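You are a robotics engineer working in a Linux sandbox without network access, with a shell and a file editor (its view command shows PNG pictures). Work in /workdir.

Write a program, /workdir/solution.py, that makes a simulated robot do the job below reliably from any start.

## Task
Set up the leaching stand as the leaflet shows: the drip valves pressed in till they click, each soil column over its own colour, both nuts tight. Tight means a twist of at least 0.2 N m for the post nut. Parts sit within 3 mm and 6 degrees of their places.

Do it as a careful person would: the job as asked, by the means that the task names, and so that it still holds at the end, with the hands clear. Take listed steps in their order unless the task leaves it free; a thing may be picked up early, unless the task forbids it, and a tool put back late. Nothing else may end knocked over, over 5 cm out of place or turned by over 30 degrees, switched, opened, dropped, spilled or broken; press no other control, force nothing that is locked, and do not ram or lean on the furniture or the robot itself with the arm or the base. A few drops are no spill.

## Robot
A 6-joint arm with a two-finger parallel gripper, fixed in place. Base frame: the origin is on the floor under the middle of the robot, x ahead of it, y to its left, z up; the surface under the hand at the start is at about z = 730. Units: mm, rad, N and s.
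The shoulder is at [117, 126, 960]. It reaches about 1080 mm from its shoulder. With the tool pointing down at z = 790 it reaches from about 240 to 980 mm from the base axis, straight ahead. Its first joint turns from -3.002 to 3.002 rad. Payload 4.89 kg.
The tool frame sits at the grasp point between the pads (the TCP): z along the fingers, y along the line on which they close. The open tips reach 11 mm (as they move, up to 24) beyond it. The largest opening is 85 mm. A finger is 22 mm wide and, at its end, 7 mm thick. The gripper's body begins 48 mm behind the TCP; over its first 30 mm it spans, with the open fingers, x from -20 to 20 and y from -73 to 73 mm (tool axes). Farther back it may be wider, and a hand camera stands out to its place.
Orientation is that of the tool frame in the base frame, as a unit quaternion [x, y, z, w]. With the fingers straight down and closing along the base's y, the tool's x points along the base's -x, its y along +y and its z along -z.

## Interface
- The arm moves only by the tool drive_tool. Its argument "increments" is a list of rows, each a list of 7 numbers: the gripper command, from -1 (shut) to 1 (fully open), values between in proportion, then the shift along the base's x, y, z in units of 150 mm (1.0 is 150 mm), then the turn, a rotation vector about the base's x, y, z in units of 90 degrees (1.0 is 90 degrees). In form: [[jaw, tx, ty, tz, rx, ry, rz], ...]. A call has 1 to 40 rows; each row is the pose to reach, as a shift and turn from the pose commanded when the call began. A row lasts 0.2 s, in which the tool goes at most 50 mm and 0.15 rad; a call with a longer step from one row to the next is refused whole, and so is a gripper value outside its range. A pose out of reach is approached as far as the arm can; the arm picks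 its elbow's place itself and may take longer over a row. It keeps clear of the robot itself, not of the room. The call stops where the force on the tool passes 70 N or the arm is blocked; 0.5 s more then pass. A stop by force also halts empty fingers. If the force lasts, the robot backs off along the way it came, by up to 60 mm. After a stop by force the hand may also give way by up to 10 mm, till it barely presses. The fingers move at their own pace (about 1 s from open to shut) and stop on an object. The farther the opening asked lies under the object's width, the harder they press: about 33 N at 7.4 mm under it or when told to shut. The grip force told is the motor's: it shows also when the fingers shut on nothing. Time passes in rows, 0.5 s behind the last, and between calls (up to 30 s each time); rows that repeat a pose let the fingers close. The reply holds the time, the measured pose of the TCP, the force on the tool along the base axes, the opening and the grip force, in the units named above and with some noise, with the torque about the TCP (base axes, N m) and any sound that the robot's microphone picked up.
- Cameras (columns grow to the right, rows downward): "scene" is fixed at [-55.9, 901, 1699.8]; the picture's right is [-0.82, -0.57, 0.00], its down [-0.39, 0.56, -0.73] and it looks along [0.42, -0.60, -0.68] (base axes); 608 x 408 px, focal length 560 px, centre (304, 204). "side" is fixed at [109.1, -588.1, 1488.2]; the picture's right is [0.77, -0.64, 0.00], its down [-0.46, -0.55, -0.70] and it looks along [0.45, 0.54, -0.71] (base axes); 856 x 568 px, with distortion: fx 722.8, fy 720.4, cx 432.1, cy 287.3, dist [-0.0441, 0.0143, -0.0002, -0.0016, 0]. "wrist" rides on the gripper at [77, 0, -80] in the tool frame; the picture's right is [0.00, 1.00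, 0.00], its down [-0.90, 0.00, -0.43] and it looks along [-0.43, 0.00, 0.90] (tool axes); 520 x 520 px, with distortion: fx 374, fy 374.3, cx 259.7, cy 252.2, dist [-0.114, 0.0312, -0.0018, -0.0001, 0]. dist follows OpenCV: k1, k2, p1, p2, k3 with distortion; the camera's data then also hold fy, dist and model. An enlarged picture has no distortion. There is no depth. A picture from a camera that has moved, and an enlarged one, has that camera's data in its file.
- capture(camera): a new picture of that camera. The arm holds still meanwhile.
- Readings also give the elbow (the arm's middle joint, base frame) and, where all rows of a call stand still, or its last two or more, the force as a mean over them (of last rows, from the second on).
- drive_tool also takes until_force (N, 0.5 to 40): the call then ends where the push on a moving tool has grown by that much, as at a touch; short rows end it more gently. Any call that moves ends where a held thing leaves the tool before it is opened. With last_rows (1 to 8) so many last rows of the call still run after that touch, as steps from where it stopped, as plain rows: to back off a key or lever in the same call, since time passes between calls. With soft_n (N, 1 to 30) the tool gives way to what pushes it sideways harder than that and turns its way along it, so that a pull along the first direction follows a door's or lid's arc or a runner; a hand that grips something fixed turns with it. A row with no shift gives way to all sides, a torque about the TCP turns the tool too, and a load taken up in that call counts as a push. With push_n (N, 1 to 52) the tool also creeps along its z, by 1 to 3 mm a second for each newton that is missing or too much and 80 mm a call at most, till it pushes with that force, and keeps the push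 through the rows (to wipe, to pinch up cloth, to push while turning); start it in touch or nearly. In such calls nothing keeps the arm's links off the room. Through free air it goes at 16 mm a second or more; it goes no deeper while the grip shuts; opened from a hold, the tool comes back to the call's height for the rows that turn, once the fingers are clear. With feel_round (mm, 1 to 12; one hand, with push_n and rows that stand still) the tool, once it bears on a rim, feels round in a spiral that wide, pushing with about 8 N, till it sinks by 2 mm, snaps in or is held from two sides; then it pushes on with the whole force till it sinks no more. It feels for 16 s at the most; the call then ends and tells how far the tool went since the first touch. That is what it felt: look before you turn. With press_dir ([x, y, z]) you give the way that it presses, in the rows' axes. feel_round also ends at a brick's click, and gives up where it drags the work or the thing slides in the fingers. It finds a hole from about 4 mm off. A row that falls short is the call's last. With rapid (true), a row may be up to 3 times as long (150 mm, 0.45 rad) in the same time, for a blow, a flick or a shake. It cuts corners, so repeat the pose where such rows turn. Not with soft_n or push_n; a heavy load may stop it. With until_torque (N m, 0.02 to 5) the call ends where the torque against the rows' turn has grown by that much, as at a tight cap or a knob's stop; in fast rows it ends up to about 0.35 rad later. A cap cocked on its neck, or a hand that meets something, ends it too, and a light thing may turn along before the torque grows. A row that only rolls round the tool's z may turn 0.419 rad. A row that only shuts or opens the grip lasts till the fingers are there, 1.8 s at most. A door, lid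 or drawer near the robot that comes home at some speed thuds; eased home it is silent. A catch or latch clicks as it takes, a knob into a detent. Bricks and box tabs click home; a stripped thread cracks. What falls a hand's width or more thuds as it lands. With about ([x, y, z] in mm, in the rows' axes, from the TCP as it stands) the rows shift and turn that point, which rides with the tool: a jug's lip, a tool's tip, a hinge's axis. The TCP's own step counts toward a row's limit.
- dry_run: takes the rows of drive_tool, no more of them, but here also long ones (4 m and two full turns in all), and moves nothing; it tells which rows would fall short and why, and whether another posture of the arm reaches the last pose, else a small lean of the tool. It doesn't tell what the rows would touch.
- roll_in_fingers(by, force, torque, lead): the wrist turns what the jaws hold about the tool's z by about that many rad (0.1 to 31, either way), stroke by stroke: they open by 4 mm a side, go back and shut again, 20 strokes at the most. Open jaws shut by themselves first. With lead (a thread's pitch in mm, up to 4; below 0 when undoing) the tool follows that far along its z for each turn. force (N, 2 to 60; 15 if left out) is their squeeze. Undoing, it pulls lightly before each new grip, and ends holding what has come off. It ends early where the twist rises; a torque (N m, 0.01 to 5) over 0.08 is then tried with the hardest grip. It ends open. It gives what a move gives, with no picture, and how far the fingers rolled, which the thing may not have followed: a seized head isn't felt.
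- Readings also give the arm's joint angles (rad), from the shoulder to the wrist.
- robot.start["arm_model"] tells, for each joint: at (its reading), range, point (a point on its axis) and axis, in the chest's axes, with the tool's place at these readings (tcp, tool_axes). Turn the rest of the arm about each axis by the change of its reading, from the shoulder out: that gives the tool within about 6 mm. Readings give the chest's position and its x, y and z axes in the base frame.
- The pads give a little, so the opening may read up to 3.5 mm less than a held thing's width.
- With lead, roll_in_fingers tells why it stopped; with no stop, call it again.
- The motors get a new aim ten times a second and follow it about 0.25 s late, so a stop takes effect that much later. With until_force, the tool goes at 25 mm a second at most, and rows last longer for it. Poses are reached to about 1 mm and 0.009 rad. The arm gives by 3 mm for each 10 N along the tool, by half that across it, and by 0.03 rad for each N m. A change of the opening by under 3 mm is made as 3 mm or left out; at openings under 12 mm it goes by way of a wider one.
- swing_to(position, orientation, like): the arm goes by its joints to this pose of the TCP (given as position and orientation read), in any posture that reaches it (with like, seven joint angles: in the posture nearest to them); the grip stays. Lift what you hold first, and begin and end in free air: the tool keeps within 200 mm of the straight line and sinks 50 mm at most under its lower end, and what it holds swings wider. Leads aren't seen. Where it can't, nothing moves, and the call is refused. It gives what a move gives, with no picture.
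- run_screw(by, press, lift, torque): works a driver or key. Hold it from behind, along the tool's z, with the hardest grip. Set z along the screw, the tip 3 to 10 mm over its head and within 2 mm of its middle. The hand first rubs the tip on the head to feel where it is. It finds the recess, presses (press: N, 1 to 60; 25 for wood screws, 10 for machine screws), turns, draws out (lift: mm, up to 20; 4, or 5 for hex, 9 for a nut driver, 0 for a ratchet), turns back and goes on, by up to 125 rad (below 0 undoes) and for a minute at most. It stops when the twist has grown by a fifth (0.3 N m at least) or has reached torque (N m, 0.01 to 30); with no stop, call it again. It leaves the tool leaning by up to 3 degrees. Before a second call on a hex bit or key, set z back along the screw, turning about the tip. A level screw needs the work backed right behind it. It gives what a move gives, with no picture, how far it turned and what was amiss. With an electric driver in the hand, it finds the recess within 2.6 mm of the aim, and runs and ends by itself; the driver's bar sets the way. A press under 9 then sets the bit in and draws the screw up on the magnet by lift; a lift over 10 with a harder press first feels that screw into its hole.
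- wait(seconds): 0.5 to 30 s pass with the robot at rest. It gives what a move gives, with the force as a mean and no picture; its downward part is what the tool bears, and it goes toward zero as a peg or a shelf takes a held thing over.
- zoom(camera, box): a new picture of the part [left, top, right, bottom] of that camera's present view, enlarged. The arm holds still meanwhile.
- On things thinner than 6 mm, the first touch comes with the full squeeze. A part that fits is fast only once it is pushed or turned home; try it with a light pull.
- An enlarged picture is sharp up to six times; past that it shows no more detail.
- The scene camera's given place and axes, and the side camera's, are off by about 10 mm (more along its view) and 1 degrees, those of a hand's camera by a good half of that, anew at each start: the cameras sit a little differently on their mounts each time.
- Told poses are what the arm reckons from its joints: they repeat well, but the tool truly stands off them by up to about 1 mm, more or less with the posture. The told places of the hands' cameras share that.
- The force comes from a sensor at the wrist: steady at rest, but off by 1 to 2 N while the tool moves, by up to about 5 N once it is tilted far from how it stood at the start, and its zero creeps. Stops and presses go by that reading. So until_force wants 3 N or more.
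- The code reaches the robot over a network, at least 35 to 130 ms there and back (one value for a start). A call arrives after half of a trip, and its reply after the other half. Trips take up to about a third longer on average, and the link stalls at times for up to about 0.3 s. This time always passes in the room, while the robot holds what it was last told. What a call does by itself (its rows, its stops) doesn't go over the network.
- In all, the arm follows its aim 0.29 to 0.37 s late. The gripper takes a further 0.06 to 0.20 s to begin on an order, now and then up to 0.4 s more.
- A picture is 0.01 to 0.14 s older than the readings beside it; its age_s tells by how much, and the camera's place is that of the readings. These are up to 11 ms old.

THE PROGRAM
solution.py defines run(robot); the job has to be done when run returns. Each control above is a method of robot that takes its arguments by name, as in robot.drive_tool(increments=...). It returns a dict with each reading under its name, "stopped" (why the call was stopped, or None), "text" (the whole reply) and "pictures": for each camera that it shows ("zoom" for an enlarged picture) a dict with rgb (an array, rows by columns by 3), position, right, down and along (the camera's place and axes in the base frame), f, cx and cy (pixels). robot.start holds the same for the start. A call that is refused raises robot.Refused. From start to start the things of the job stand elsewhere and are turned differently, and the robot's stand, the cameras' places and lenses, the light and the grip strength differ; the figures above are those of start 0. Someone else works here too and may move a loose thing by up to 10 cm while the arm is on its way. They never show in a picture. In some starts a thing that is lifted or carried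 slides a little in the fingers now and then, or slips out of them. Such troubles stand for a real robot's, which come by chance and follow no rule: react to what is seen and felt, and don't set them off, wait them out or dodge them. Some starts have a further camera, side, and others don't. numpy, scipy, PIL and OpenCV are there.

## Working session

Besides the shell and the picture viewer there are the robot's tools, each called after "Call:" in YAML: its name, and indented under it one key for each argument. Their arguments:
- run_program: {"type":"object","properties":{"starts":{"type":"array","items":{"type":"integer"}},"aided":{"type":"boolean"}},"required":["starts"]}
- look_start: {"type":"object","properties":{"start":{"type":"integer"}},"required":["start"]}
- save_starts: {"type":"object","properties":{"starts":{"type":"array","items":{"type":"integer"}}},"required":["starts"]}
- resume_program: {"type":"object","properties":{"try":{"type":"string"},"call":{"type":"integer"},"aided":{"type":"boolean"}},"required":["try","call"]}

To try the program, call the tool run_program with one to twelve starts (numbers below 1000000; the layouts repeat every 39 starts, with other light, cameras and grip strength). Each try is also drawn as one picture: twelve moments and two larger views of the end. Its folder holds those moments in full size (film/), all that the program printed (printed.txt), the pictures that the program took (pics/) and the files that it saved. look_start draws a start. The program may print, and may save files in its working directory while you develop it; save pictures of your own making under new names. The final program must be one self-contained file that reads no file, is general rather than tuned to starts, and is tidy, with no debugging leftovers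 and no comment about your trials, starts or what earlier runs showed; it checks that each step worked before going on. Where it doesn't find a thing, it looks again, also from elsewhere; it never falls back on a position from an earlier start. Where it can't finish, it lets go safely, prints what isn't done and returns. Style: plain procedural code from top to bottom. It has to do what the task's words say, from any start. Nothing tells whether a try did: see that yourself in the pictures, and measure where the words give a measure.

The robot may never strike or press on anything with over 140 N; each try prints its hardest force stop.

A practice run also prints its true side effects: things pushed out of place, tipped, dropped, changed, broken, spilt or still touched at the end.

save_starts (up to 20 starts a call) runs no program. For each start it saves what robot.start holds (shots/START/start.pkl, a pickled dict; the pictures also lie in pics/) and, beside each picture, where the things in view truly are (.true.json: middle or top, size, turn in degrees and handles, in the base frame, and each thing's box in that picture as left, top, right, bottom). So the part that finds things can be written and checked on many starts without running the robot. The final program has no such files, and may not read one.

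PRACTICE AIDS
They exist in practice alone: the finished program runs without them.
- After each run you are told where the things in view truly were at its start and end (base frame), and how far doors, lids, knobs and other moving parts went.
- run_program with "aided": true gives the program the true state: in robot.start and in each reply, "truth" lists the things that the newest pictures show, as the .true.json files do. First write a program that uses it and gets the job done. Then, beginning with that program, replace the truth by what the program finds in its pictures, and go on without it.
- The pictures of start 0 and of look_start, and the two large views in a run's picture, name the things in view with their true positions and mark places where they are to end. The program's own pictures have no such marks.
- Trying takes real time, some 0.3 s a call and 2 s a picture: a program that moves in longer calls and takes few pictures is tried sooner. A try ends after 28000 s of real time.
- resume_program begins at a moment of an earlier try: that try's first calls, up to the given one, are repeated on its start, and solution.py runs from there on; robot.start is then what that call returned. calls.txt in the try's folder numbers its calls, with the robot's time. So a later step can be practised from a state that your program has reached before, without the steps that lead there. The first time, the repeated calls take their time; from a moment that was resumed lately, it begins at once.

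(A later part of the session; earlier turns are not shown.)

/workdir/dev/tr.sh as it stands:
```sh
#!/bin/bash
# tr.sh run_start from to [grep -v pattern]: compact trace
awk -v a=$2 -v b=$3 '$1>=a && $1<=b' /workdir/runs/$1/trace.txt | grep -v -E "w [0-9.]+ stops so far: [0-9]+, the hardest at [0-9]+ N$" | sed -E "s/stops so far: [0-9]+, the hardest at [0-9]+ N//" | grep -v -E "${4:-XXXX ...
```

Call:
run_program:
  starts: [5,6,9,14,16,17,21,22]
  aided: true

```text
start 5: the program ran to its end; ended at 2612 s after 1123 calls; force stops 0; side effects: none; picture: runs/021_start5/film.png
truly, at the start (base frame, mm): leaching stand middle [709.0, 107.0, 807.0], turned 92.0 degrees; collecting vial middle [551.0, 386.0, 765.0], turned -42.0 degrees; collecting vial middle [539.0, 279.0, 745.0], turned 180.0 degrees; collecting vial middle [629.0, 362.0, 765.0], turned -177.0 degrees; collecting vial middle [770.0, 367.0, 765.0], turned -55.0 degrees; valve bar middle [647.0, 445.0, 751.0], turned -5.0 degrees; guide bar middle [653.0, 515.0, 750.0], turned -5.0 degrees; red soil column middle [659.0, -223.0, 779.0], turned -10.0 degrees; reservoir cup middle [637.0, -128.0, 758.0], turned 147.0 degrees; yellow soil column middle [807.0, -208.0, 772.0], turned -27.0 degrees; reservoir cup middle [507.0, -141.0, 758.0], turned -34.0 degrees; green soil column middle [808.0, -77.0, 772.0], turned 27.0 degrees; reservoir cup middle [511.0, -81.0, 758.0], turned -90.0 degrees; blue soil column middle [620.0, -274.0, 779.0], turned -8.0 degrees; reservoir cup middle [776.0, -278.0, 758.0], turned 104.0 degrees; drip valve middle [561.0, -182.0, 748.0], turned 104.0 degrees
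truly, at the end (base frame, mm): leaching stand middle [709.0, 107.0, 807.0], turned 92.0 degrees; collecting vial middle [710.0, 80.0, 766.0], turned -19.0 degrees; collecting vial middle [711.0, 25.0, 766.0], turned -168.0 degrees; collecting vial middle [706.0, 189.0, 766.0], turned 74.0 degrees; collecting vial middle [707.0, 135.0, 766.0], turned 158.0 degrees; valve bar middle [709.0, 108.0, 808.0], turned 92.0 degrees; guide bar middle [709.0, 107.0, 869.0], turned 92.0 degrees; red soil column middle [711.0, 25.0, 873.0], turned -147.0 degrees; reservoir cup middle [710.0, 80.0, 925.0], turned -169.0 degrees; yellow soil column middle [710.0, 80.0, 873.0], turned 137.0 degrees; reservoir cup middle [706.0, 190.0, 925.0], turned 9.0 degrees; green soil column middle [708.0, 135.0, 873.0], turned -122.0 degrees; reservoir cup middle [708.0, 135.0, 925.0], turned 92.0 degrees; blue soil column middle [706.0, 190.0, 873.0], turned -147.0 degrees; reservoir cup middle [711.0, 26.0, 925.0], turned 136.0 degrees; drip valve middle [710.0, 80.0, 819.0], turned 72.0 degrees
The stand is set up.
calls 1123 sim 2612.1 real 3245 cpu 323

start 6: the program ran to its end; ended at 2648 s after 1218 calls; force stops 1, the hardest at 70 N; side effects: none; picture: runs/021_start6/film.png
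truly, at the start (base frame, mm): leaching stand middle [578.0, 6.0, 807.0], turned 132.0 degrees; collecting vial middle [466.0, 256.0, 765.0], turned 119.0 degrees; collecting vial middle [606.0, 243.0, 765.0], turned -166.0 degrees; collecting vial middle [643.0, 295.0, 765.0], turned -134.0 degrees; collecting vial middle [537.0, 288.0, 765.0], turned -157.0 degrees; valve bar middle [611.0, 359.0, 751.0], turned -5.0 degrees; guide bar middle [616.0, 429.0, 750.0], turned -5.0 degrees; red soil column middle [460.0, -355.0, 779.0], turned 107.0 degrees; reservoir cup middle [451.0, -148.0, 748.0], turned 7.0 degrees; yellow soil column middle [595.0, -469.0, 742.0], turned 173.0 degrees; reservoir cup middle [419.0, -415.0, 749.0], turned -63.0 degrees; green soil column middle [637.0, -275.0, 779.0], turned -60.0 degrees; reservoir cup middle [789.0, -184.0, 748.0], turned 87.0 degrees; blue soil column middle [635.0, -190.0, 779.0], turned -176.0 degrees; reservoir cup middle [652.0, -431.0, 750.0], turned 16.0 degrees; drip valve middle [528.0, -290.0, 748.0], turned 173.0 degrees
truly, at the end (base frame, mm): leaching stand middle [578.0, 6.0, 807.0], turned 132.0 degrees; collecting vial middle [597.0, -15.0, 766.0], turned -20.0 degrees; collecting vial middle [633.0, -56.0, 766.0], turned -54.0 degrees; collecting vial middle [523.0, 67.0, 766.0], turned 157.0 degrees; collecting vial middle [560.0, 26.0, 766.0], turned 105.0 degrees; valve bar middle [578.0, 6.0, 808.0], turned -48.0 degrees; guide bar middle [579.0, 5.0, 870.0], turned 132.0 degrees; red soil column middle [633.0, -56.0, 873.0], turned 18.0 degrees; reservoir cup middle [523.0, 68.0, 925.0], turned 179.0 degrees; yellow soil column middle [597.0, -15.0, 873.0], turned 67.0 degrees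; reservoir cup middle [560.0, 27.0, 925.0], turned 16.0 degrees; green soil column middle [560.0, 26.0, 873.0], turned 1.0 degrees; reservoir cup middle [773.0, -174.0, 748.0], turned 55.0 degrees; blue soil column middle [523.0, 68.0, 873.0], turned 85.0 degrees; reservoir cup middle [633.0, -55.0, 925.0], turned -102.0 degrees; drip valve middle [597.0, -15.0, 819.0], turned -73.0 degrees
Stopped: dev patience. Not fitted: cup.
calls 1218 sim 2647.8 real 3035 cpu 409

start 9: the program ran to its end; ended at 2434 s after 1144 calls; force stops 0; side effects: none; picture: runs/021_start9/film.png
truly, at the start (base frame, mm): leaching stand middle [682.0, 46.0, 807.0], turned -42.0 degrees; collecting vial middle [522.0, 303.0, 745.0], turned -89.0 degrees; collecting vial middle [672.0, 303.0, 765.0], turned -92.0 degrees; collecting vial middle [752.0, 211.0, 745.0], turned 0.0 degrees; collecting vial middle [850.0, 258.0, 765.0], turned 46.0 degrees; valve bar middle [709.0, 389.0, 751.0], turned -2.0 degrees; guide bar middle [711.0, 459.0, 750.0], turned -2.0 degrees; red soil column middle [843.0, -72.0, 742.0], turned -5.0 degrees; reservoir cup middle [799.0, -401.0, 749.0], turned -166.0 degrees; yellow soil column middle [609.0, -147.0, 779.0], turned -95.0 degrees; reservoir cup middle [756.0, -206.0, 758.0], turned 56.0 degrees; green soil column middle [680.0, -296.0, 779.0], turned -84.0 degrees; reservoir cup middle [730.0, -279.0, 758.0], turned -90.0 degrees; blue soil column middle [810.0, -223.0, 779.0], turned -90.0 degrees; reservoir cup middle [719.0, -354.0, 758.0], turned -64.0 degrees; drip valve middle [646.0, -189.0, 748.0], turned 14.0 degrees
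truly, at the end (base frame, mm): leaching stand middle [682.0, 46.0, 807.0], turned -42.0 degrees; collecting vial middle [620.0, 102.0, 766.0], turned -92.0 degrees; collecting vial middle [661.0, 64.0, 766.0], turned -64.0 degrees; collecting vial middle [744.0, -8.0, 766.0], turned 1.0 degrees; collecting vial middle [702.0, 28.0, 766.0], turned 133.0 degrees; valve bar middle [682.0, 46.0, 808.0], turned 138.0 degrees; guide bar middle [681.0, 47.0, 870.0], turned -42.0 degrees; red soil column middle [620.0, 102.0, 873.0], turned -137.0 degrees; reservoir cup middle [743.0, -8.0, 925.0], turned 12.0 degrees; yellow soil column middle [661.0, 65.0, 873.0], turned 163.0 degrees; reservoir cup middle [661.0, 65.0, 925.0], turned -26.0 degrees; green soil column middle [702.0, 28.0, 873.0], turned 174.0 degrees; reservoir cup middle [702.0, 28.0, 925.0], turned 161.0 degrees; blue soil column middle [743.0, -9.0, 873.0], turned -2.0 degrees; reservoir cup middle [620.0, 102.0, 925.0], turned 14.0 degrees; drip valve middle [661.0, 65.0, 819.0], turned -117.0 degrees
The stand is set up.
calls 1144 sim 2434.3 real 2871 cpu 353

start 14: the program ran to its end; ended at 2780 s after 1291 calls; force stops 1, the hardest at 70 N; side effects: none; picture: runs/021_start14/film.png
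truly, at the start (base frame, mm): leaching stand middle [693.0, 112.0, 807.0], turned -6.0 degrees; collecting vial middle [595.0, 340.0, 765.0], turned 46.0 degrees; collecting vial middle [800.0, 328.0, 765.0], turned -115.0 degrees; collecting vial middle [665.0, 358.0, 765.0], turned -3.0 degrees; collecting vial middle [656.0, 222.0, 745.0], turned -178.0 degrees; valve bar middle [696.0, 406.0, 751.0], turned 0.0 degrees; guide bar middle [696.0, 476.0, 750.0], turned 0.0 degrees; red soil column middle [858.0, -212.0, 772.0], turned -39.0 degrees; reservoir cup middle [526.0, -211.0, 749.0], turned 156.0 degrees; yellow soil column middle [599.0, -277.0, 779.0], turned 123.0 degrees; reservoir cup middle [723.0, -232.0, 758.0], turned -93.0 degrees; green soil column middle [757.0, -122.0, 772.0], turned -80.0 degrees; reservoir cup middle [735.0, -295.0, 758.0], turned 161.0 degrees; blue soil column middle [855.0, -134.0, 772.0], turned -37.0 degrees; reservoir cup middle [719.0, -368.0, 758.0], turned -126.0 degrees; drip valve middle [557.0, -159.0, 748.0], turned 8.0 degrees
truly, at the end (base frame, mm): leaching stand middle [693.0, 112.0, 807.0], turned -6.0 degrees; collecting vial middle [665.0, 115.0, 766.0], turned -21.0 degrees; collecting vial middle [611.0, 122.0, 766.0], turned -141.0 degrees; collecting vial middle [721.0, 108.0, 766.0], turned -70.0 degrees; collecting vial middle [775.0, 102.0, 766.0], turned 173.0 degrees; valve bar middle [693.0, 112.0, 808.0], turned -6.0 degrees; guide bar middle [694.0, 112.0, 870.0], turned 174.0 degrees; red soil column middle [611.0, 121.0, 873.0], turned 134.0 degrees; reservoir cup middle [775.0, 103.0, 925.0], turned -40.0 degrees; yellow soil column middle [666.0, 115.0, 873.0], turned -63.0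 degrees; reservoir cup middle [665.0, 115.0, 925.0], turned -80.0 degrees; green soil column middle [720.0, 109.0, 873.0], turned -86.0 degrees; reservoir cup middle [721.0, 109.0, 925.0], turned -26.0 degrees; blue soil column middle [775.0, 103.0, 873.0], turned -48.0 degrees; reservoir cup middle [611.0, 121.0, 925.0], turned -133.0 degrees; drip valve middle [666.0, 115.0, 819.0], turned 129.0 degrees
The stand is set up.
calls 1291 sim 2779.8 real 3339 cpu 380

start 16: the program ran to its end; ended at 3427 s after 1471 calls; force stops 0; side effects: none; picture: runs/021_start16/film.png
truly, at the start (base frame, mm): leaching stand middle [582.0, 90.0, 807.0], turned -7.0 degrees; collecting vial middle [522.0, 344.0, 765.0], turned -148.0 degrees; collecting vial middle [749.0, 274.0, 758.0], turned 75.0 degrees; collecting vial middle [599.0, 272.0, 744.0], turned 7.0 degrees; collecting vial middle [693.0, 374.0, 765.0], turned 45.0 degrees; valve bar middle [591.0, 450.0, 751.0], turned 10.0 degrees; guide bar middle [578.0, 518.0, 750.0], turned 10.0 degrees; red soil column middle [702.0, -328.0, 772.0], turned -122.0 degrees; reservoir cup middle [487.0, -89.0, 758.0], turned -96.0 degrees; yellow soil column middle [757.0, -117.0, 772.0], turned 89.0 degrees; reservoir cup middle [500.0, -329.0, 750.0], turned -139.0 degrees; green soil column middle [734.0, -219.0, 779.0], turned -89.0 degrees; reservoir cup middle [588.0, -153.0, 758.0], turned 152.0 degrees; blue soil column middle [461.0, -201.0, 779.0], turned -152.0 degrees; reservoir cup middle [592.0, -344.0, 748.0], turned 0.0 degrees; drip valve middle [716.0, -160.0, 748.0], turned -179.0 degrees
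truly, at the end (base frame, mm): leaching stand middle [581.0, 90.0, 807.0], turned -7.0 degrees; collecting vial middle [609.0, 87.0, 766.0], turned 156.0 degrees; collecting vial middle [555.0, 94.0, 766.0], turned 17.0 degrees; collecting vial middle [664.0, 79.0, 766.0], turned -86.0 degrees; collecting vial middle [500.0, 101.0, 766.0], turned 17.0 degrees; valve bar middle [581.0, 91.0, 808.0], turned -7.0 degrees; guide bar middle [581.0, 90.0, 870.0], turned -7.0 degrees; red soil column middle [499.0, 101.0, 873.0], turned 180.0 degrees; reservoir cup middle [499.0, 101.0, 925.0], turned 24.0 degrees; yellow soil column middle [553.0, 95.0, 873.0], turned -13.0 degrees; reservoir cup middle [609.0, 87.0, 925.0], turned 164.0 degrees; green soil column middle [608.0, 87.0, 873.0], turned 176.0 degrees; reservoir cup middle [554.0, 94.0, 925.0], turned -87.0 degrees; blue soil column middle [663.0, 80.0, 873.0], turned 142.0 degrees; reservoir cup middle [662.0, 80.0, 925.0], turned -46.0 degrees; drip valve middle [499.0, 101.0, 819.0], turned 97.0 degrees
The stand is set up.
calls 1471 sim 3427.2 real 4175 cpu 789

start 17: the program ran to its end; ended at 685 s after 405 calls; force stops 0; side effects: none; picture: runs/021_start17/film.png
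truly, at the start (base frame, mm): leaching stand middle [537.0, 1.0, 807.0], turned -104.0 degrees; collecting vial middle [535.0, 227.0, 765.0], turned -112.0 degrees; collecting vial middle [540.0, 279.0, 765.0], turned 115.0 degrees; collecting vial middle [693.0, 164.0, 745.0], turned -180.0 degrees; collecting vial middle [411.0, 228.0, 744.0], turned 91.0 degrees; valve bar middle [595.0, 337.0, 751.0], turned 1.0 degrees; guide bar middle [594.0, 407.0, 750.0], turned 1.0 degrees; red soil column middle [595.0, -402.0, 779.0], turned 7.0 degrees; reservoir cup middle [522.0, -245.0, 758.0], turned -42.0 degrees; yellow soil column middle [738.0, -183.0, 779.0], turned -36.0 degrees; reservoir cup middle [510.0, -366.0, 758.0], turned -89.0 degrees; green soil column middle [650.0, -234.0, 779.0], turned -130.0 degrees; reservoir cup middle [793.0, -310.0, 748.0], turned -89.0 degrees; blue soil column middle [732.0, -240.0, 779.0], turned -58.0 degrees; reservoir cup middle [469.0, -465.0, 748.0], turned -177.0 degrees; drip valve middle [656.0, -344.0, 748.0], turned -78.0 degrees
truly, at the end (base frame, mm): leaching stand middle [595.0, 336.0, 820.0], turned 1.0 degrees; collecting vial middle [622.0, 337.0, 778.0], turned -178.0 degrees; collecting vial middle [567.0, 335.0, 778.0], turned 69.0 degrees; collecting vial middle [678.0, 338.0, 778.0], turned -52.0 degrees; collecting vial middle [513.0, 334.0, 778.0], turned -107.0 degrees; valve bar middle [595.0, 337.0, 821.0], turned 1.0 degrees; guide bar middle [613.0, 419.0, 750.0], turned -6.0 degrees; red soil column middle [595.0, -402.0, 779.0], turned 7.0 degrees; reservoir cup middle [522.0, -245.0, 758.0], turned -42.0 degrees; yellow soil column middle [738.0, -183.0, 779.0], turned -36.0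 degrees; reservoir cup middle [510.0, -366.0, 758.0], turned -89.0 degrees; green soil column middle [650.0, -234.0, 779.0], turned -130.0 degrees; reservoir cup middle [793.0, -310.0, 748.0], turned -89.0 degrees; blue soil column middle [732.0, -240.0, 779.0], turned -58.0 degrees; reservoir cup middle [469.0, -465.0, 748.0], turned -177.0 degrees; drip valve middle [656.0, -344.0, 748.0], turned -78.0 degrees
Stopped: the stand wasn't found. Not fitted: valve bar, valve, valve, valve, valve, guide bar, nut, nut, column, column, column, column, cup, cup, cup, cup.
calls 405 sim 685.0 real 948 cpu 111

start 21: the program ran to its end; ended at 2676 s after 1240 calls; force stops 0; side effects: none; picture: runs/021_start21/film.png
truly, at the start (base frame, mm): leaching stand middle [756.0, 47.0, 807.0], turned 158.0 degrees; collecting vial middle [767.0, 355.0, 765.0], turned 0.0 degrees; collecting vial middle [734.0, 297.0, 765.0], turned 113.0 degrees; collecting vial middle [800.0, 251.0, 745.0], turned -1.0 degrees; collecting vial middle [827.0, 372.0, 765.0], turned 76.0 degrees; valve bar middle [747.0, 426.0, 751.0], turned 1.0 degrees; guide bar middle [745.0, 496.0, 750.0], turned 1.0 degrees; red soil column middle [905.0, -327.0, 772.0], turned 48.0 degrees; reservoir cup middle [725.0, -88.0, 758.0], turned -19.0 degrees; yellow soil column middle [769.0, -173.0, 779.0], turned -62.0 degrees; reservoir cup middle [722.0, -330.0, 750.0], turned -66.0 degrees; green soil column middle [706.0, -254.0, 779.0], turned -120.0 degrees; reservoir cup middle [780.0, -229.0, 758.0], turned -90.0 degrees; blue soil column middle [968.0, -185.0, 772.0], turned 149.0 degrees; reservoir cup middle [780.0, -287.0, 758.0], turned -90.0 degrees; drip valve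 middle [628.0, -350.0, 740.0], turned -116.0 degrees
truly, at the end (base frame, mm): leaching stand middle [756.0, 47.0, 807.0], turned 158.0 degrees; collecting vial middle [833.0, 16.0, 766.0], turned 138.0 degrees; collecting vial middle [731.0, 57.0, 766.0], turned -150.0 degrees; collecting vial middle [679.0, 79.0, 766.0], turned -58.0 degrees; collecting vial middle [782.0, 37.0, 766.0], turned 174.0 degrees; valve bar middle [756.0, 47.0, 808.0], turned -22.0 degrees; guide bar middle [756.0, 47.0, 869.0], turned 158.0 degrees; red soil column middle [833.0, 16.0, 873.0], turned -93.0 degrees; reservoir cup middle [782.0, 36.0, 925.0], turned -72.0 degrees; yellow soil column middle [782.0, 37.0, 873.0], turned 86.0 degrees; reservoir cup middle [833.0, 16.0, 925.0], turned 92.0 degrees; green soil column middle [731.0, 57.0, 873.0], turned 28.0 degrees; reservoir cup middle [680.0, 78.0, 925.0], turned 59.0 degrees; blue soil column middle [680.0, 78.0, 873.0], turned -75.0 degrees; reservoir cup middle [731.0, 58.0, 925.0], turned 100.0 degrees; drip valve middle [782.0, 37.0, 819.0], turned 54.0 degrees
The stand is set up.
calls 1240 sim 2675.9 real 3070 cpu 350

start 22: the program ran to its end; ended at 2558 s after 1167 calls; force stops 0; side effects: none; picture: runs/021_start22/film.png
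truly, at the start (base frame, mm): leaching stand middle [675.0, -7.0, 807.0], turned -146.0 degrees; collecting vial middle [508.0, 242.0, 765.0], turned 6.0 degrees; collecting vial middle [674.0, 192.0, 765.0], turned 164.0 degrees; collecting vial middle [483.0, 154.0, 745.0], turned -5.0 degrees; collecting vial middle [767.0, 184.0, 765.0], turned -56.0 degrees; valve bar middle [648.0, 326.0, 751.0], turned -3.0 degrees; guide bar middle [652.0, 396.0, 750.0], turned -3.0 degrees; red soil column middle [606.0, -370.0, 761.0], turned -41.0 degrees; reservoir cup middle [522.0, -380.0, 758.0], turned 61.0 degrees; yellow soil column middle [726.0, -181.0, 779.0], turned 160.0 degrees; reservoir cup middle [780.0, -233.0, 758.0], turned -8.0 degrees; green soil column middle [710.0, -361.0, 779.0], turned 0.0 degrees; reservoir cup middle [609.0, -285.0, 758.0], turned 155.0 degrees; blue soil column middle [769.0, -304.0, 779.0], turned 173.0 degrees; reservoir cup middle [495.0, -291.0, 758.0], turned -112.0 degrees; drip valve middle [712.0, -282.0, 748.0], turned -166.0 degrees
truly, at the end (base frame, mm): leaching stand middle [675.0, -7.0, 807.0], turned -146.0 degrees; collecting vial middle [607.0, -53.0, 766.0], turned 60.0 degrees; collecting vial middle [698.0, 9.0, 766.0], turned -142.0 degrees; collecting vial middle [743.0, 39.0, 766.0], turned -104.0 degrees; collecting vial middle [653.0, -22.0, 766.0], turned -1.0 degrees; valve bar middle [675.0, -6.0, 808.0], turned 35.0 degrees; guide bar middle [675.0, -7.0, 869.0], turned 34.0 degrees; red soil column middle [743.0, 40.0, 873.0], turned -140.0 degrees; reservoir cup middle [698.0, 9.0, 925.0], turned -64.0 degrees; yellow soil column middle [698.0, 10.0, 873.0], turned -145.0 degrees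; reservoir cup middle [607.0, -53.0, 925.0], turned 57.0 degrees; green soil column middle [652.0, -22.0, 873.0], turned -124.0 degrees; reservoir cup middle [652.0, -22.0, 925.0], turned 119.0 degrees; blue soil column middle [607.0, -53.0, 873.0], turned -130.0 degrees; reservoir cup middle [744.0, 40.0, 925.0], turned 124.0 degrees; drip valve middle [652.0, -22.0, 819.0], turned -112.0 degrees
The stand is set up.
calls 1167 sim 2557.8 real 3257 cpu 400
```

```bash
cd /workdir && dev/tr.sh 021_start17 200 410 | cut -c1-170 | head -90
```

```text
203 load d [-.2 0 -.2] rot -.2 s0.44 T[.1 .2 .5]
203 insert {c0.2 p[542.2 28. 791.9] tilt0 o44}
206 load d [0 0 0] rot .0 s0.54 T[.8 -.4 1.3]
211 . [542.4 28. 790.5] F [.6 -.2 1.9] w 29.7 stop
212 load d [-.1 0 -.1] rot -.0 s0.47 T[.7 -.5 1.]
212 insert -> True
214 finish_seat vial -27.5
222 seat vial -27.5 [.5 -.2 -1.4] tilt .4 s0.43 T[.4 -.4 1.1]
222 fit_one vial
228 confirm <vial [693.3 163.6 743.5] ax[0 -100 2] m0.43 s0.45 T[-.3 .4 1.5]>
228 pick vial {c1.3 p[693.2 143.8 756.3] tilt43 o48}
235 fit vial d [-1.3 1. 0] rot [0 0 1.7] s0.48
239 pick -> True
243 load d [-.1 0 -.1] rot .0 s0.52 T[-.1 .1 0]
243 insert {c1.1 p[519.8 -66.1 786.5] tilt44 o44}
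246 load d [0 0 0] rot -.0 s0.54 T[.1 .3 -.2]
251 . [519.6 -66.3 798.] F [2.9 -3. .6] w 30.0 stop
253 . [519.5 -67.1 797.1] F [2.4 -2.7 1.4] w 30.0 stop
255 . [519.4 -67. 796.8] F [2.5 -2. 1.5] w 30.0 stop
255 lower short 13.2 [519.4 -66.4 783.6]
256 . [517.2 -64. 785.6] F [2.3 -3.7 8.5] w 30.0 the tool went since the first touch: [-2.0, 3.0, -.4]
257 . [517.1 -63.7 785.6] F [2.5 -2.9 2.9] w 30.0 stop
258 load d [-.4 0 -.3] rot .9 s0.57 T[.8 -.5 -.1]
258 insert -> True
260 finish_seat vial 82.5
268 seat vial 82.5 [-1.8 .9 -1.6] tilt .3 s0.46 T[.1 -.7 1.3]
268 fit_one vial
276 confirm <vial [411.2 227.7 744.1] ax[-100 -3 4] m0.49 s0.50 T[-.2 .3 -.1]>
276 pick vial {c1.3 p[400.8 227.4 758.4] tilt27 o48}
288 pick -> True
292 load d [-.1 0 0] rot -2.9 s0.53 T[.5 0 .7]
292 insert {c2.7 p[570.9 78.3 776.6] tilt62 o37}
298 load d [-.3 0 -.2] rot -.0 s0.57 T[0 -.3 1.2]
302 load d [0 0 0] rot -.0 s0.56 T[-.2 .1 1.1]
302 insert -> True
304 finish_seat vial -82.5
313 seat vial -82.5 [-.3 .6 -1.6] tilt .1 s0.49 T[-.3 -.6 1.3]
313 fit_one valve bar
319 confirm <valve bar [595.1 337.2 751.6] ax[0 -1 100] m0.80 s0.80 T[-.1 -.2 -.6]>
319 pick valve bar {c0.1 p[595.1 337. 768.8] tilt0 o54}
328 pick -> True
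332 load d [.3 0 .7] rot .2 s0.82 T[.5 -.2 0]
332 insert {c0.2 p[536.6 1.5 826.5] tilt0 o50}
334 load d [-.2 0 0] rot -.0 s0.83 T[.7 -.6 -.3]
339 . [535.7 2.1 873.6] F [.5 -.6 1.7] w 36.0 stop
341 . [535.8 1.9 873.8] F [-.2 -.9 1.1] w 36.0 stop
341 lower short 52.7 [536.6 1.7 821.1]
342 . [534.6 1.5 872.3] F [-.8 .6 7.1] w 36.3 the tool went since the first touch: [-1.6, -.5, -1.3] | stopped in row 3: it sank and bears again, or is held from two side
343 . [534.6 1.5 872.3] F [1.7 .3 1.4] w 36.3 stop
345 . [534.5 1.5 872.4] F [1.6 -.3 -.4] w 36.3 stop
345 lower short 51.3 [534.6 1.5 821.1]
345 insert -> False
345 relocate_stand 
359 fit stand d [.5 .7 0] rot [0 0 .3] s0.01
389 put_down 
392 load d [1.5 0 6.] rot -2.3 s0.80 T[.4 .4 .3]
396 load d [-.1 0 .4] rot -.0 s0.80 T[-.1 .4 -.1]
397 . [597.1 336.6 846.] F [-.3 -1.2 2.5] w 36.0 stop
397 SETTLE FAILED [597.6 336.9 791.6] [597.1 336.6 846.]
398 . [597.1 336.6 846.] F [.2 -.3 .7] w 36.0 stop
400 . [597.1 336.5 846.] F [.5 .2 .7] w 36.0 stop
400 lower short 77.4 [597.1 336.6 768.6]
```

```bash
cd /workdir && grep -n -i -E "70 N|force" runs/021_start6/trace.txt | head -3 | cut -c1-250; grep -n -i -E "70 N|force" runs/021_start14/trace.txt | head -3 | cut -c1-250; cat dev/dbg.py
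```

```text
100: 356   592           . [634.  -55.3 871.4] F [-7.9  6.  41.6] w 0.0 stopped in row 3: the force on the tool passed its limit at 70 N (the readings are from after the stop); the commanded pose is now the measured one
110: 391   678           . [665.9 114.4 863.4] F [-4.8 -1.8 26. ] w 0.0 heard: snap | stopped in row 3: the force on the tool passed its limit at 70 N (the readings are from after the stop); the commanded pose is now the measured one


# ---- development trace
import time as _t, pickle as _pk, traceback as _tb
np.set_printoptions(precision=1,suppress=True,linewidth=200)
_D={'n':0,'t':0,'truth':None,'depth':0,'last':None,'views':0}
_log=open('trace.txt','w')
def _P(*a): print('%4d %5.0f'%(_D['n'],_D['t']),'  '*_D['depth'],*a,file=_log,flush=True)
def _s(x):
    if isinstance(x,dict) and 'kind' in x: return '<%s %s ax%s m%.2f s%.2f%s>'%(x['kind'],middle(x),np.round(x['R'][:,2]*100).astype(int),x.get('merit',0),x.get('support',0),_tr(x))
    if isinstance(x,dict) and 'robot' in x: return ''
    if isinstance(x,dict) and 'opening' in x: return '{c%.1f p%s tilt%d o%d}'%(x['cost'],x['p'],tool_tilt(x['R'])/DEG,x['opening'])
    if isinstance(x,(list,dict)): return '[%d]'%len(x)
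    if isinstance(x,(float,np.floating)): return '%.1f'%x
    return str(x)
def _tr(x):
    T=_D['truth']
    if not T: return ''
    T=T['things'] if isinstance(T,dict) else T
    c=[np.array(t['centre'])-middle(x) for t in T if t['name'].endswith(x['kind']) and 'centre' in t]
    if not c or x['kind'] not in KIT: return ''
    d=min(c,key=length)
    return ' T%s'%d if length(d)<30 else ' T-'
_note=note
def note(rig,reply):
    _note(rig,reply); _D['rig']=rig
    if reply is not rig['robot'].start: _D['n']+=1
    _D['t']=reply['t']; _D['truth']=reply.get('truth') or _D['truth']
    extra=[l for l in reply['text'].split('\n') if l and not l.startswith(('chest','elbow','joint','orientation','t:','position','contact_force','ft_torque','width','grasp_force','mean force','truth','stops so far','hardest press'))]
    extra=[('stop' if 'as much as was asked' in l else l[:170]) for l in extra if 'pics/' not in l]
    if extra and not reply['pictures']: _P('   .',rig['p'],'F',rig['force'],'w',rig['width'],' | '.join(extra))
    return reply
def _wrap(name,pre=False):
    f=globals()[name]
    def g(*a,**k):
        if pre: _P(name,*[_s(x) for x in a]); _D['depth']+=1
        try: r=f(*a,**k)
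        finally: _D['depth']-=pre
        if not pre or r is not None: _P(name,*([] if pre else [_s(x) for x in a]),'->',_s(r))
        return r
    globals()[name]=g
for _n in ('fit_one','pick','put_down','insert','push','shift_aside','make_room','press_valve','tighten_nut','finish_seat','survey','search_near','relocate_stand'): _wrap(_n,True)
_confirm=confirm
def confirm(rig,part,views):
    r=_confirm(rig,part,views)
    if len(views)==2 or not r: _P('confirm',_s(r) if r else 'LOST '+_s(part))
    return r
_lower=lower
def lower(rig,p,force):
    r=_lower(rig,p,force)
    if r>2.5: _P('lower short %.1f'%r,p)
    return r
_settle=settle
def settle(rig,p,R):
    r=_settle(rig,p,R)
    if not r: _P('SETTLE FAILED',p,rig['p'])
    return r
_las=look_at_seat
def look_at_seat(rig,kind,x):
    r=_las(rig,kind,x); _P('seat',kind,x,*((r['p']-seat_of(rig['stand'],kind,x)['p'],'tilt %.1f s%.2f'%(tilt_of(r['R'])/DEG,r['support']),_tr(r)) if r else ('EMPTY',))); return r
def _strip(o):
    if isinstance(o,dict): return {k:_strip(v) for k,v in o.items() if k not in('robot','tones','unexplained','uncovered') and not(k=='shape' and o['kind']!='fingers')}
    if isinstance(o,list): return [_strip(v) for v in o]
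    return o
_look=look
def look(rig,target,half):
    v=_look(rig,target,half); d=_strip(v); d['rgb']=cv2.imencode('.png',v['rgb'])[1] if _SAVE else None
    _pk.dump(dict(view=d,rig=_strip(rig),truth=_D['truth']),open('v%04d.pkl'%_D['n'],'wb')); return v
_travel=travel
def travel(rig,p,R):
    r=_travel(rig,p,R)
    if not r: _P('TRAVEL FAILED',rig['p'],p,tool_tilt(R)/DEG)
    return r
_fit=fit
def fit(thing,views,*a,**k):
    r=_fit(thing,views,*a,**k); who=_tb.extract_stack(limit=2)[0].name
    if who in('seat_shift','relocate_stand') or who=='still_there' and (r['support']<.35 or length(middle(r)-middle(thing))>1.5) or who=='follow_mats' and length(r['p']-thing['p'])>2: _P(' fit',thing['kind'],'d',middle(r)-middle(thing),'rot',spin_of(r['R']@thing['R'].T)/DEG,'s%.2f'%r['support'])
    return r
_lal=look_at_load
def look_at_load(rig):
    h=rig['held']; r=_lal(rig); g=rig['held']; T=_tr(carried(rig))
    _P('load d',middle(g)-middle(h),'rot %.1f'%(spin_of(g['R']@h['R'].T)[1]/DEG),'s%.2f'%g['support'],T); return r
_stock=take_stock
def take_stock(rig,views,least):
    t0=_t.time(); _D['depth']+=1; old=[middle(x) for x in rig['loose']]; _stock(rig,views,least)
    for x in rig['loose']:
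        if all(length(middle(x)-o)>3 for o in old): _P('new',_s(x))
    _P('missing',missing(rig),'cpu %d'%(_t.time()-t0)); _D['depth']-=1
_ms=measure_stand
def measure_stand(rig):
    _ms(rig); _P('stand',rig['stand']['p'],spin_of(rig['stand']['R'])/DEG,'s%.2f'%rig['stand']['support'],'err',rig['error'][:3],rig['error'][3:]*1000,rig['white'])
_f1=fit_one
def fit_one(rig,kind):
    k=(kind,len(rig['filled'])); _D[k]=_D.get(k,0)+1
    if _D[k]>_PATIENCE: raise RuntimeError('dev patience')
    _pk.dump(_strip(rig),open('rig%04d.pkl'%_D['n'],'wb'))
    if kind==_STOP: raise RuntimeError('dev stop')
    return _f1(rig,kind)
def _unstrip(o):
    if isinstance(o,dict):
        d={k:_unstrip(v) for k,v in o.items()}
        if d.get('kind') in SHAPES: d['shape']=SHAPES[d['kind']]
        return d
    return [_unstrip(v) for v in o] if isinstance(o,list) else o
_asm=assemble
def assemble(rig):
    global measure_stand,survey
    if _RESUME:
        import base64
        old=_unstrip(_pk.loads(base64.b64decode(_RESUME))); rig.update({k:old[k] for k in old if k not in('p','R','width','force')}); sv=survey
        rig['robot'].start.setdefault('pictures',{})['wrist']=rig['robot'].capture(camera='wrist')['pictures']['wrist']
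        measure_stand=lambda rig:None
        def survey(rig): globals()['survey']=sv
    _asm(rig)
_run=run
def run(robot):
    t0=_t.time(); z=robot.zoom
    def zoom(**k):
        r=z(**k); _D['n']+=1; _D['truth']=r.get('truth'); return r
    robot.zoom=zoom
    try: _run(robot)
    except Exception: _P(_tb.format_exc()); print(_tb.format_exc()[-600:])
    print('calls',_D['n'],'sim',_D['t'],'real',int(_t.time()-t0),'cpu',int(_t.process_time()))
_SAVE=True; _RESUME=None; _PATIENCE=8; _STOP=None
```

View /workdir/runs/021_start17/film.png

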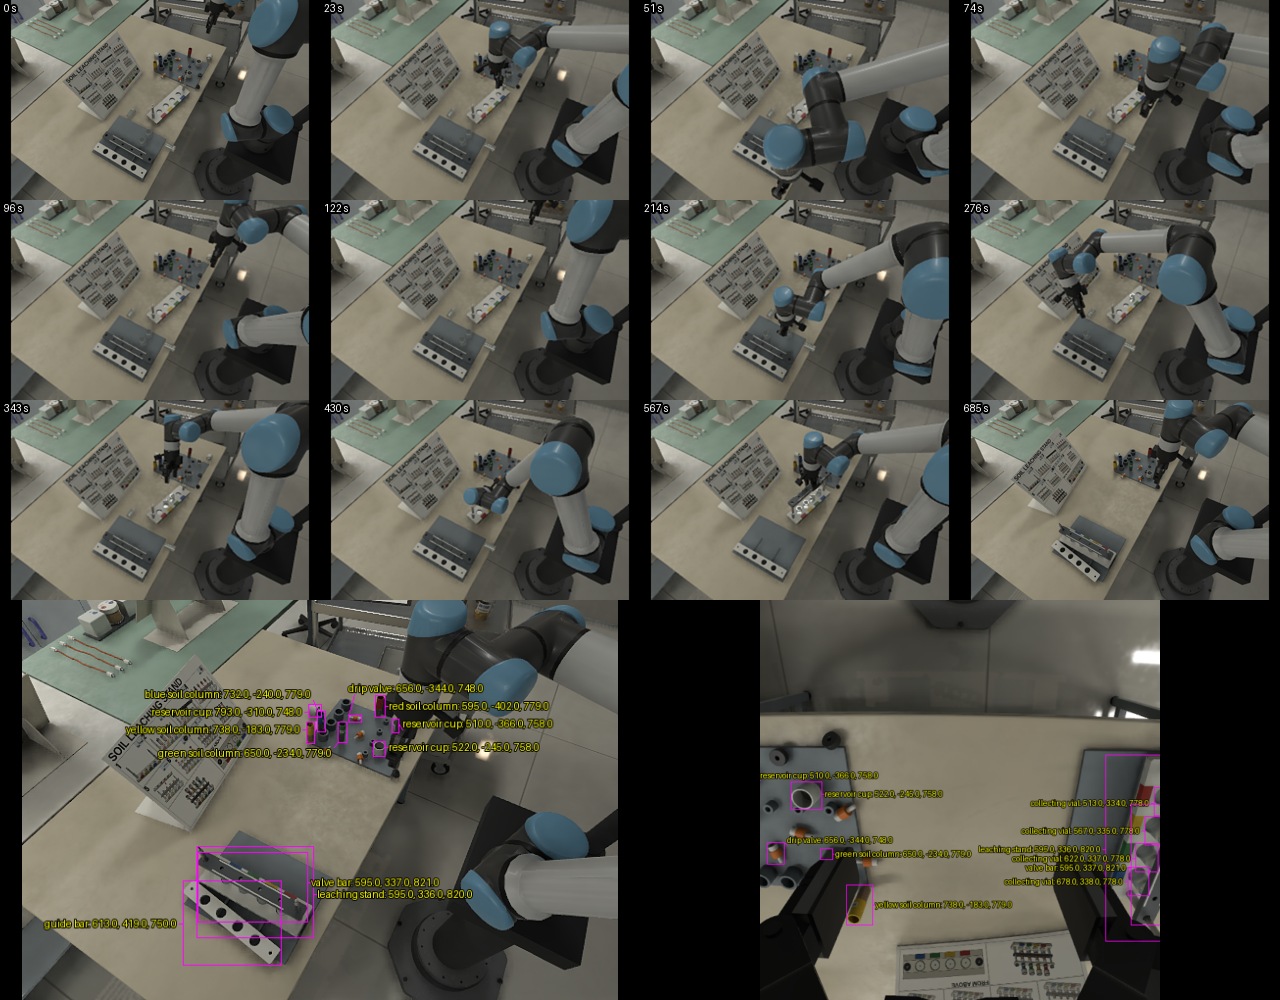

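```bash
cd /workdir && sed -n 330,362p runs/021_start17/calls.txt | cut -c1-260; for s in 5 6 9 14 16 21 22; do echo == $s; awk '/fit_one  valve bar/,/fit_one  valve *$/' runs/021_start$s/trace.txt | sed -n '5,22p' | cut -c1-150 | grep -v -E 'fit_one|finish|confirm|pick'| head -12; done
```

```text
330 562.4 s drive_tool
331 563.4 s drive_tool
332 563.5 s zoom
333 567.3 s drive_tool
334 567.3 s zoom
335 569.3 s drive_tool
336 570.3 s drive_tool
337 571.4 s drive_tool
338 576.4 s drive_tool
339 578.9 s drive_tool
340 580.1 s drive_tool
341 581.2 s drive_tool
342 586.8 s drive_tool
343 588.1 s drive_tool
344 589.4 s drive_tool
345 590.6 s drive_tool
346 591.8 s drive_tool
347 597.1 s drive_tool
348 599.3 s drive_tool
349 601.2 s drive_tool
350 601.3 s zoom
351 605.0 s drive_tool
352 606.0 s drive_tool
353 606.1 s zoom
354 608.6 s drive_tool
355 609.8 s drive_tool
356 609.9 s zoom
357 614.0 s drive_tool
358 615.1 s drive_tool
359 615.1 s zoom
360 619.3 s drive_tool
361 620.4 s drive_tool
362 620.4 s zoom
== 5
 295   530    load d [-0.4  0.   0. ] rot -0.0 s0.89  T[-0.3 -0.2 -0.2]
 295   530    insert  {c0.2 p[709.  107.8 822.9] tilt0 o50}
 297   532      load d [-0.1  0.   0.2] rot -0.0 s0.89  T[0.  0.3 0. ]
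 304   553         . [708.9 107.5 822.9] F [-0.3  0.2  0.2] w 36.0 stop
 306   556         . [708.9 107.5 822.9] F [ 0.2 -0.2  0.1] w 36.0 stop
 306   556      lower short 5.3 [709.  107.9 817.6]
 307   556      load d [ 0.7  0.  -0.2] rot -0.0 s0.89  T[ 0.1  0.1 -0.1]
 307   556    insert -> True
 316   571      seat valve bar 0.0 [ 0.2 -0.2 -0.2] tilt 0.0 s0.87  T[-0.2  0.6  0.2]
== 6
 282   454    load d [-0.   0.   0.1] rot -0.1 s0.86  T[-0.1 -0.3  0.3]
 282   454    insert  {c0.2 p[578.3   6.  822.5] tilt0 o50}
 287   460      load d [-0.  0.  0.] rot 0.0 s0.87  T[ 0.2 -0.1 -0.1]
 291   476         . [578.1   6.  822.6] F [ 0.4 -0.9  0.2] w 36.0 stop
 293   479         . [578.1   6.  822.6] F [-0.7 -0.2  3.1] w 36.0 stop
 293   479      lower short 5.6 [578.3   6.  817. ]
 294   479      load d [-0.1  0.   0.2] rot -0.1 s0.86  T[-0.2  0.1  0.1]
 294   479    insert -> True
 304   494      seat valve bar 0.0 [0.2 0.4 0.1] tilt 0.0 s0.86  T[-0.6 -0.2 -0.1]
== 9
 288   468    load d [-0.5  0.  -0.8] rot -0.1 s0.84  T[-0.2  0.1 -0.1]
 288   468    insert  {c0.2 p[681.4  46.7 824.9] tilt0 o50}
 293   474      load d [0.1 0.  0.1] rot -0.0 s0.85  T[-0.2 -0.4  0.5]
 300   493         . [681.8  46.8 824.9] F [-1.  -1.3  0. ] w 36.1 stop
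 302   496         . [681.7  46.8 824.9] F [-1.5 -1.4  0.9] w 36.1 stop
 302   496      lower short 5.5 [681.3  46.8 819.4]
 303   496      load d [-0.5  0.  -0.2] rot -0.2 s0.84  T[ 0.7 -0.2 -0.1]
 303   496    insert -> True
 312   510      seat valve bar 0.0 [0.6 0.8 0.1] tilt 0.1 s0.81  T[ 0.1 -0.6 -0. ]
== 14
 308   530    load d [-0.3  0.   0.1] rot -0.0 s0.88  T[0.2 0.4 0.1]
 308   530    insert  {c0.2 p[692.3 112.3 825.1] tilt0 o50}
 313   535      load d [ 0.   0.  -0.3] rot -0.0 s0.88  T[ 0.2 -0.2  0.2]
 319   554         . [692.4 112.6 825.2] F [ 0.5 -0.4 -0.8] w 36.0 stop
 321   557         . [692.5 112.6 825.2] F [ 0.4 -0.2 -0.2] w 36.0 stop
 321   557      lower short 5.9 [692.4 112.3 819.3]
 322   557      load d [0.1 0.  0.2] rot 0.2 s0.88  T[ 0.4 -0.7 -0.1]
 322   557    insert -> True
 332   573      seat valve bar 0.0 [-0.2  0.3 -0.5] tilt 0.1 s0.88  T[ 0.6 -0.6  0.5]
== 16
 285   472    load d [-0.4  0.   0.1] rot 0.0 s0.84  T[-0.1 -0.5  0.3]
 285   472    insert  {c0.2 p[581.   90.2 822.8] tilt0 o50}
 290   478      load d [ 0.1  0.  -0.4] rot 0.0 s0.83  T[-0.5 -0.2  0.4]
 296   492         . [581.3  90.4 869.9] F [ 0.8 -2.3 -2.9] w 36.1 stop
 299   502         . [581.7  90.7 822.4] F [ 0.  -3.4  0. ] w 36.1 stop
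 301   504         . [581.4  90.5 822.3] F [-0.5 -2.2  0.6] w 36.1 stop
 301   504      lower short 5.4 [581.1  90.2 816.9]
 302   504      load d [-0.1  0.   0.1] rot 0.3 s0.83  T[ 0.5 -0.5  0.3]
 302   504    insert -> True
 311   519      seat valve bar 0.0 [-0.3  0.7  0.2] tilt 0.1 s0.86  T[ 0.2  0.1 -0.2]
== 21
 283   477    load d [0.8 0.  0. ] rot -0.0 s0.88  T[ 0.4  0.2 -0.1]
 283   477    insert  {c0.2 p[756.1  47.1 825.5] tilt0 o50}
 286   480      load d [-0.3  0.  -0.1] rot 0.0 s0.88  T[-0.3 -0.2 -0.3]
 293   501         . [756.   47.3 825. ] F [ 0.4 -0.5 -1. ] w 36.1 stop
 295   504         . [755.5  47.5 824.9] F [ 0.1 -0.3 -1. ] w 36.1 stop
 295   504      lower short 5.1 [755.8  47.2 819.8]
 296   504      load d [-0.1  0.  -0.5] rot 0.4 s0.88  T[ 0.2 -0.3 -0.1]
 296   504    insert -> True
 306   519      seat valve bar 0.0 [0.4 0.7 0.4] tilt 0.0 s0.89  T[-0.4 -0.9 -0.4]
== 22
 284   464    load d [0.  0.  0.5] rot -0.0 s0.85  T[-0.2  0.  -0.2]
 284   464    insert  {c0.2 p[675.4  -6.1 825.8] tilt0 o50}
 289   470      load d [-0.3  0.  -0. ] rot -0.1 s0.85  T[-0.7 -0.  -0.3]
 294   488         . [675.5  -6.2 825.5] F [-0.7 -0.5  1.5] w 36.1 stop
 296   491         . [675.4  -6.3 825.5] F [-0.6 -0.3 -0.1] w 36.1 stop
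 296   491      lower short 5.3 [675.2  -6.2 820.2]
 297   491      load d [ 0.   0.  -0.2] rot 0.4 s0.85  T[-0.2 -0.7  0. ]
 297   491    insert -> True
 306   505      seat valve bar 0.0 [ 0.2 -0.1  0.1] tilt 0.1 s0.76  T[-0.2 -0.5 -0.1]
```

```bash
cd /workdir/dev && C=3 S=0.8 python rv.py 021_start17 334 350 353 && cat > /workdir/solution.py <<'EOF'
import numpy as np
def run(robot):
    g=-1
    def show(tag,r): print(tag,r['position'],'F',r.get('mean force',r['contact_force']),'T',r['ft_torque'],r['width'],r['stopped'] and r['stopped'][:30],[l for l in r['text'].split('\n') if 'heard' in l],[(t['name'][:8],t['centre'],t.get('turn')) for t in (r.get('truth') or []) if 'stand' in t['name'] or 'valve bar' in t['name']])
    show('s',robot.start)
    for k in range(10):
        r=robot.drive_tool(increments=[[g,0,0,-1/150,0,0,0]]*4); show('d',r)
        if r['contact_force'][2]>25: break
    for k in range(14):
        r=robot.drive_tool(increments=[[g,0,0,1.5/150,0,0,0]]*4); show('u',r)
EOF
```

```text
(no output)
```

Call:
resume_program:
  try: "021_start17"
  call: 339
  aided: true

```text
start 17: the program ran to its end; ended at 614 s after 24 calls; force stops 0; side effects: leach valve bar is still touched; picture: runs/022_start17/film.png
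truly, at the start (base frame, mm): leaching stand middle [537.0, 1.0, 807.0], turned -104.0 degrees; collecting vial middle [535.0, 227.0, 765.0], turned -112.0 degrees; collecting vial middle [540.0, 279.0, 765.0], turned 115.0 degrees; collecting vial middle [693.0, 164.0, 745.0], turned -180.0 degrees; collecting vial middle [411.0, 228.0, 744.0], turned 91.0 degrees; valve bar middle [595.0, 337.0, 751.0], turned 1.0 degrees; guide bar middle [594.0, 407.0, 750.0], turned 1.0 degrees; red soil column middle [595.0, -402.0, 779.0], turned 7.0 degrees; reservoir cup middle [522.0, -245.0, 758.0], turned -42.0 degrees; yellow soil column middle [738.0, -183.0, 779.0], turned -36.0 degrees; reservoir cup middle [510.0, -366.0, 758.0], turned -89.0 degrees; green soil column middle [650.0, -234.0, 779.0], turned -130.0 degrees; reservoir cup middle [793.0, -310.0, 748.0], turned -89.0 degrees; blue soil column middle [732.0, -240.0, 779.0], turned -58.0 degrees; reservoir cup middle [469.0, -465.0, 748.0], turned -177.0 degrees; drip valve middle [656.0, -344.0, 748.0], turned -78.0 degrees
truly, at the end (base frame, mm): leaching stand middle [536.0, 2.0, 813.0], turned -104.0 degrees; collecting vial middle [530.0, -25.0, 771.0], turned 75.0 degrees; collecting vial middle [544.0, 29.0, 771.0], turned -38.0 degrees; collecting vial middle [516.0, -78.0, 770.0], turned -158.0 degrees; collecting vial middle [557.0, 82.0, 771.0], turned 148.0 degrees; valve bar middle [537.0, 2.0, 861.0], turned -104.0 degrees; guide bar middle [594.0, 407.0, 750.0], turned 1.0 degrees; red soil column middle [595.0, -402.0, 779.0], turned 7.0 degrees; reservoir cup middle [522.0, -245.0, 758.0], turned -42.0 degrees; yellow soil column middle [738.0, -183.0, 779.0], turned -36.0 degrees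; reservoir cup middle [510.0, -366.0, 758.0], turned -89.0 degrees; green soil column middle [650.0, -234.0, 779.0], turned -130.0 degrees; reservoir cup middle [793.0, -310.0, 748.0], turned -89.0 degrees; blue soil column middle [732.0, -240.0, 779.0], turned -58.0 degrees; reservoir cup middle [469.0, -465.0, 748.0], turned -177.0 degrees; drip valve middle [656.0, -344.0, 748.0], turned -78.0 degrees
, 808.0], None), ('valve ba', [536.0, 2.0, 855.0], None)]
d [536.1, 1.8, 873.1] F [-9.0, 2.22, 25.47] T [0.05, 0.43, -0.3] 36.0 None [] [('leaching', [535.0, 2.0, 808.0], None), ('valve ba', [536.0, 2.0, 855.0], None)]
u [536.1, 1.8, 873.0] F [-8.48, 2.1, 22.95] T [0.03, 0.43, -0.33] 36.0 None [] [('leaching', [535.0, 1.0, 808.0], None), ('valve ba', [536.0, 2.0, 854.0], None)]
u [536.1, 1.8, 873.0] F [-7.3, 1.77, 18.01] T [0.0, 0.35, -0.32] 36.0 None [] [('leaching', [535.0, 1.0, 808.0], None), ('valve ba', [536.0, 2.0, 854.0], None)]
u [535.8, 1.8, 872.9] F [-6.66, 1.57, 15.39] T [0.08, 0.33, -0.32] 36.0 None [] [('leaching', [535.0, 1.0, 808.0], None), ('valve ba', [536.0, 2.0, 854.0], None)]
u [535.8, 1.8, 872.9] F [-5.5, 1.21, 10.36] T [0.05, 0.27, -0.33] 36.0 None [] [('leaching', [535.0, 1.0, 808.0], None), ('valve ba', [536.0, 2.0, 854.0], None)]
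u [535.8, 1.8, 872.9] F [-4.45, 0.88, 5.87] T [-0.01, 0.27, -0.34] 36.0 None [] [('leaching', [535.0, 1.0, 808.0], None), ('valve ba', [536.0, 2.0, 854.0], None)]
u [535.8, 1.8, 872.9] F [-3.7, 0.63, 2.74] T [0.03, 0.24, -0.33] 36.0 None [] [('leaching', [535.0, 1.0, 808.0], None), ('valve ba', [536.0, 2.0, 854.0], None)]
u [535.8, 1.8, 873.0] F [-2.58, 0.34, -1.47] T [0.0, 0.18, -0.3] 36.0 None [] [('leaching', [535.0, 1.0, 808.0], None), ('valve ba', [536.0, 2.0, 854.0], None)]
u [536.0, 1.8, 873.1] F [-1.83, 0.32, -4.95] T [-0.06, 0.19, -0.27] 36.0 None [] [('leaching', [535.0, 1.0, 808.0], None), ('valve ba', [536.0, 2.0, 855.0], None)]
u [536.7, 1.8, 873.4] F [-0.65, 0.0, -10.32] T [-0.09, 0.17, -0.19] 36.0 None [] [('leaching', [536.0, 1.0, 808.0], None), ('valve ba', [537.0, 2.0, 855.0], None)]
u [536.7, 1.7, 873.6] F [0.27, -0.72, -14.01] T [-0.09, 0.19, -0.08] 36.0 None [] [('leaching', [535.0, 1.0, 808.0], None), ('valve ba', [537.0, 2.0, 855.0], None)]
u [536.8, 1.7, 875.6] F [0.74, -0.59, -15.82] T [0.07, 0.09, -0.02] 36.0 None [] [('leaching', [536.0, 2.0, 809.0], None), ('valve ba', [537.0, 2.0, 857.0], None)]
u [536.6, 1.7, 876.2] F [0.41, 0.26, -16.14] T [-0.04, 0.02, -0.01] 36.0 None [] [('leaching', [536.0, 2.0, 810.0], None), ('valve ba', [537.0, 2.0, 858.0], None)]
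u [536.9, 1.8, 878.1] F [0.83, 0.19, -16.58] T [-0.02, 0.13, -0.01] 36.0 None [] [('leaching', [536.0, 2.0, 811.0], None), ('valve ba', [537.0, 2.0, 860.0], None)]
u [537.1, 2.0, 879.9] F [0.35, -0.32, -16.2] T [0.02, 0.05, -0.01] 36.0 None [] [('leaching', [536.0, 2.0, 813.0], None), ('valve ba', [537.0, 2.0, 861.0], None)]
```

View /workdir/dev/pics/m.png

```text
The path /workdir/dev/pics/m.png does not exist. Please provide a valid path.
```

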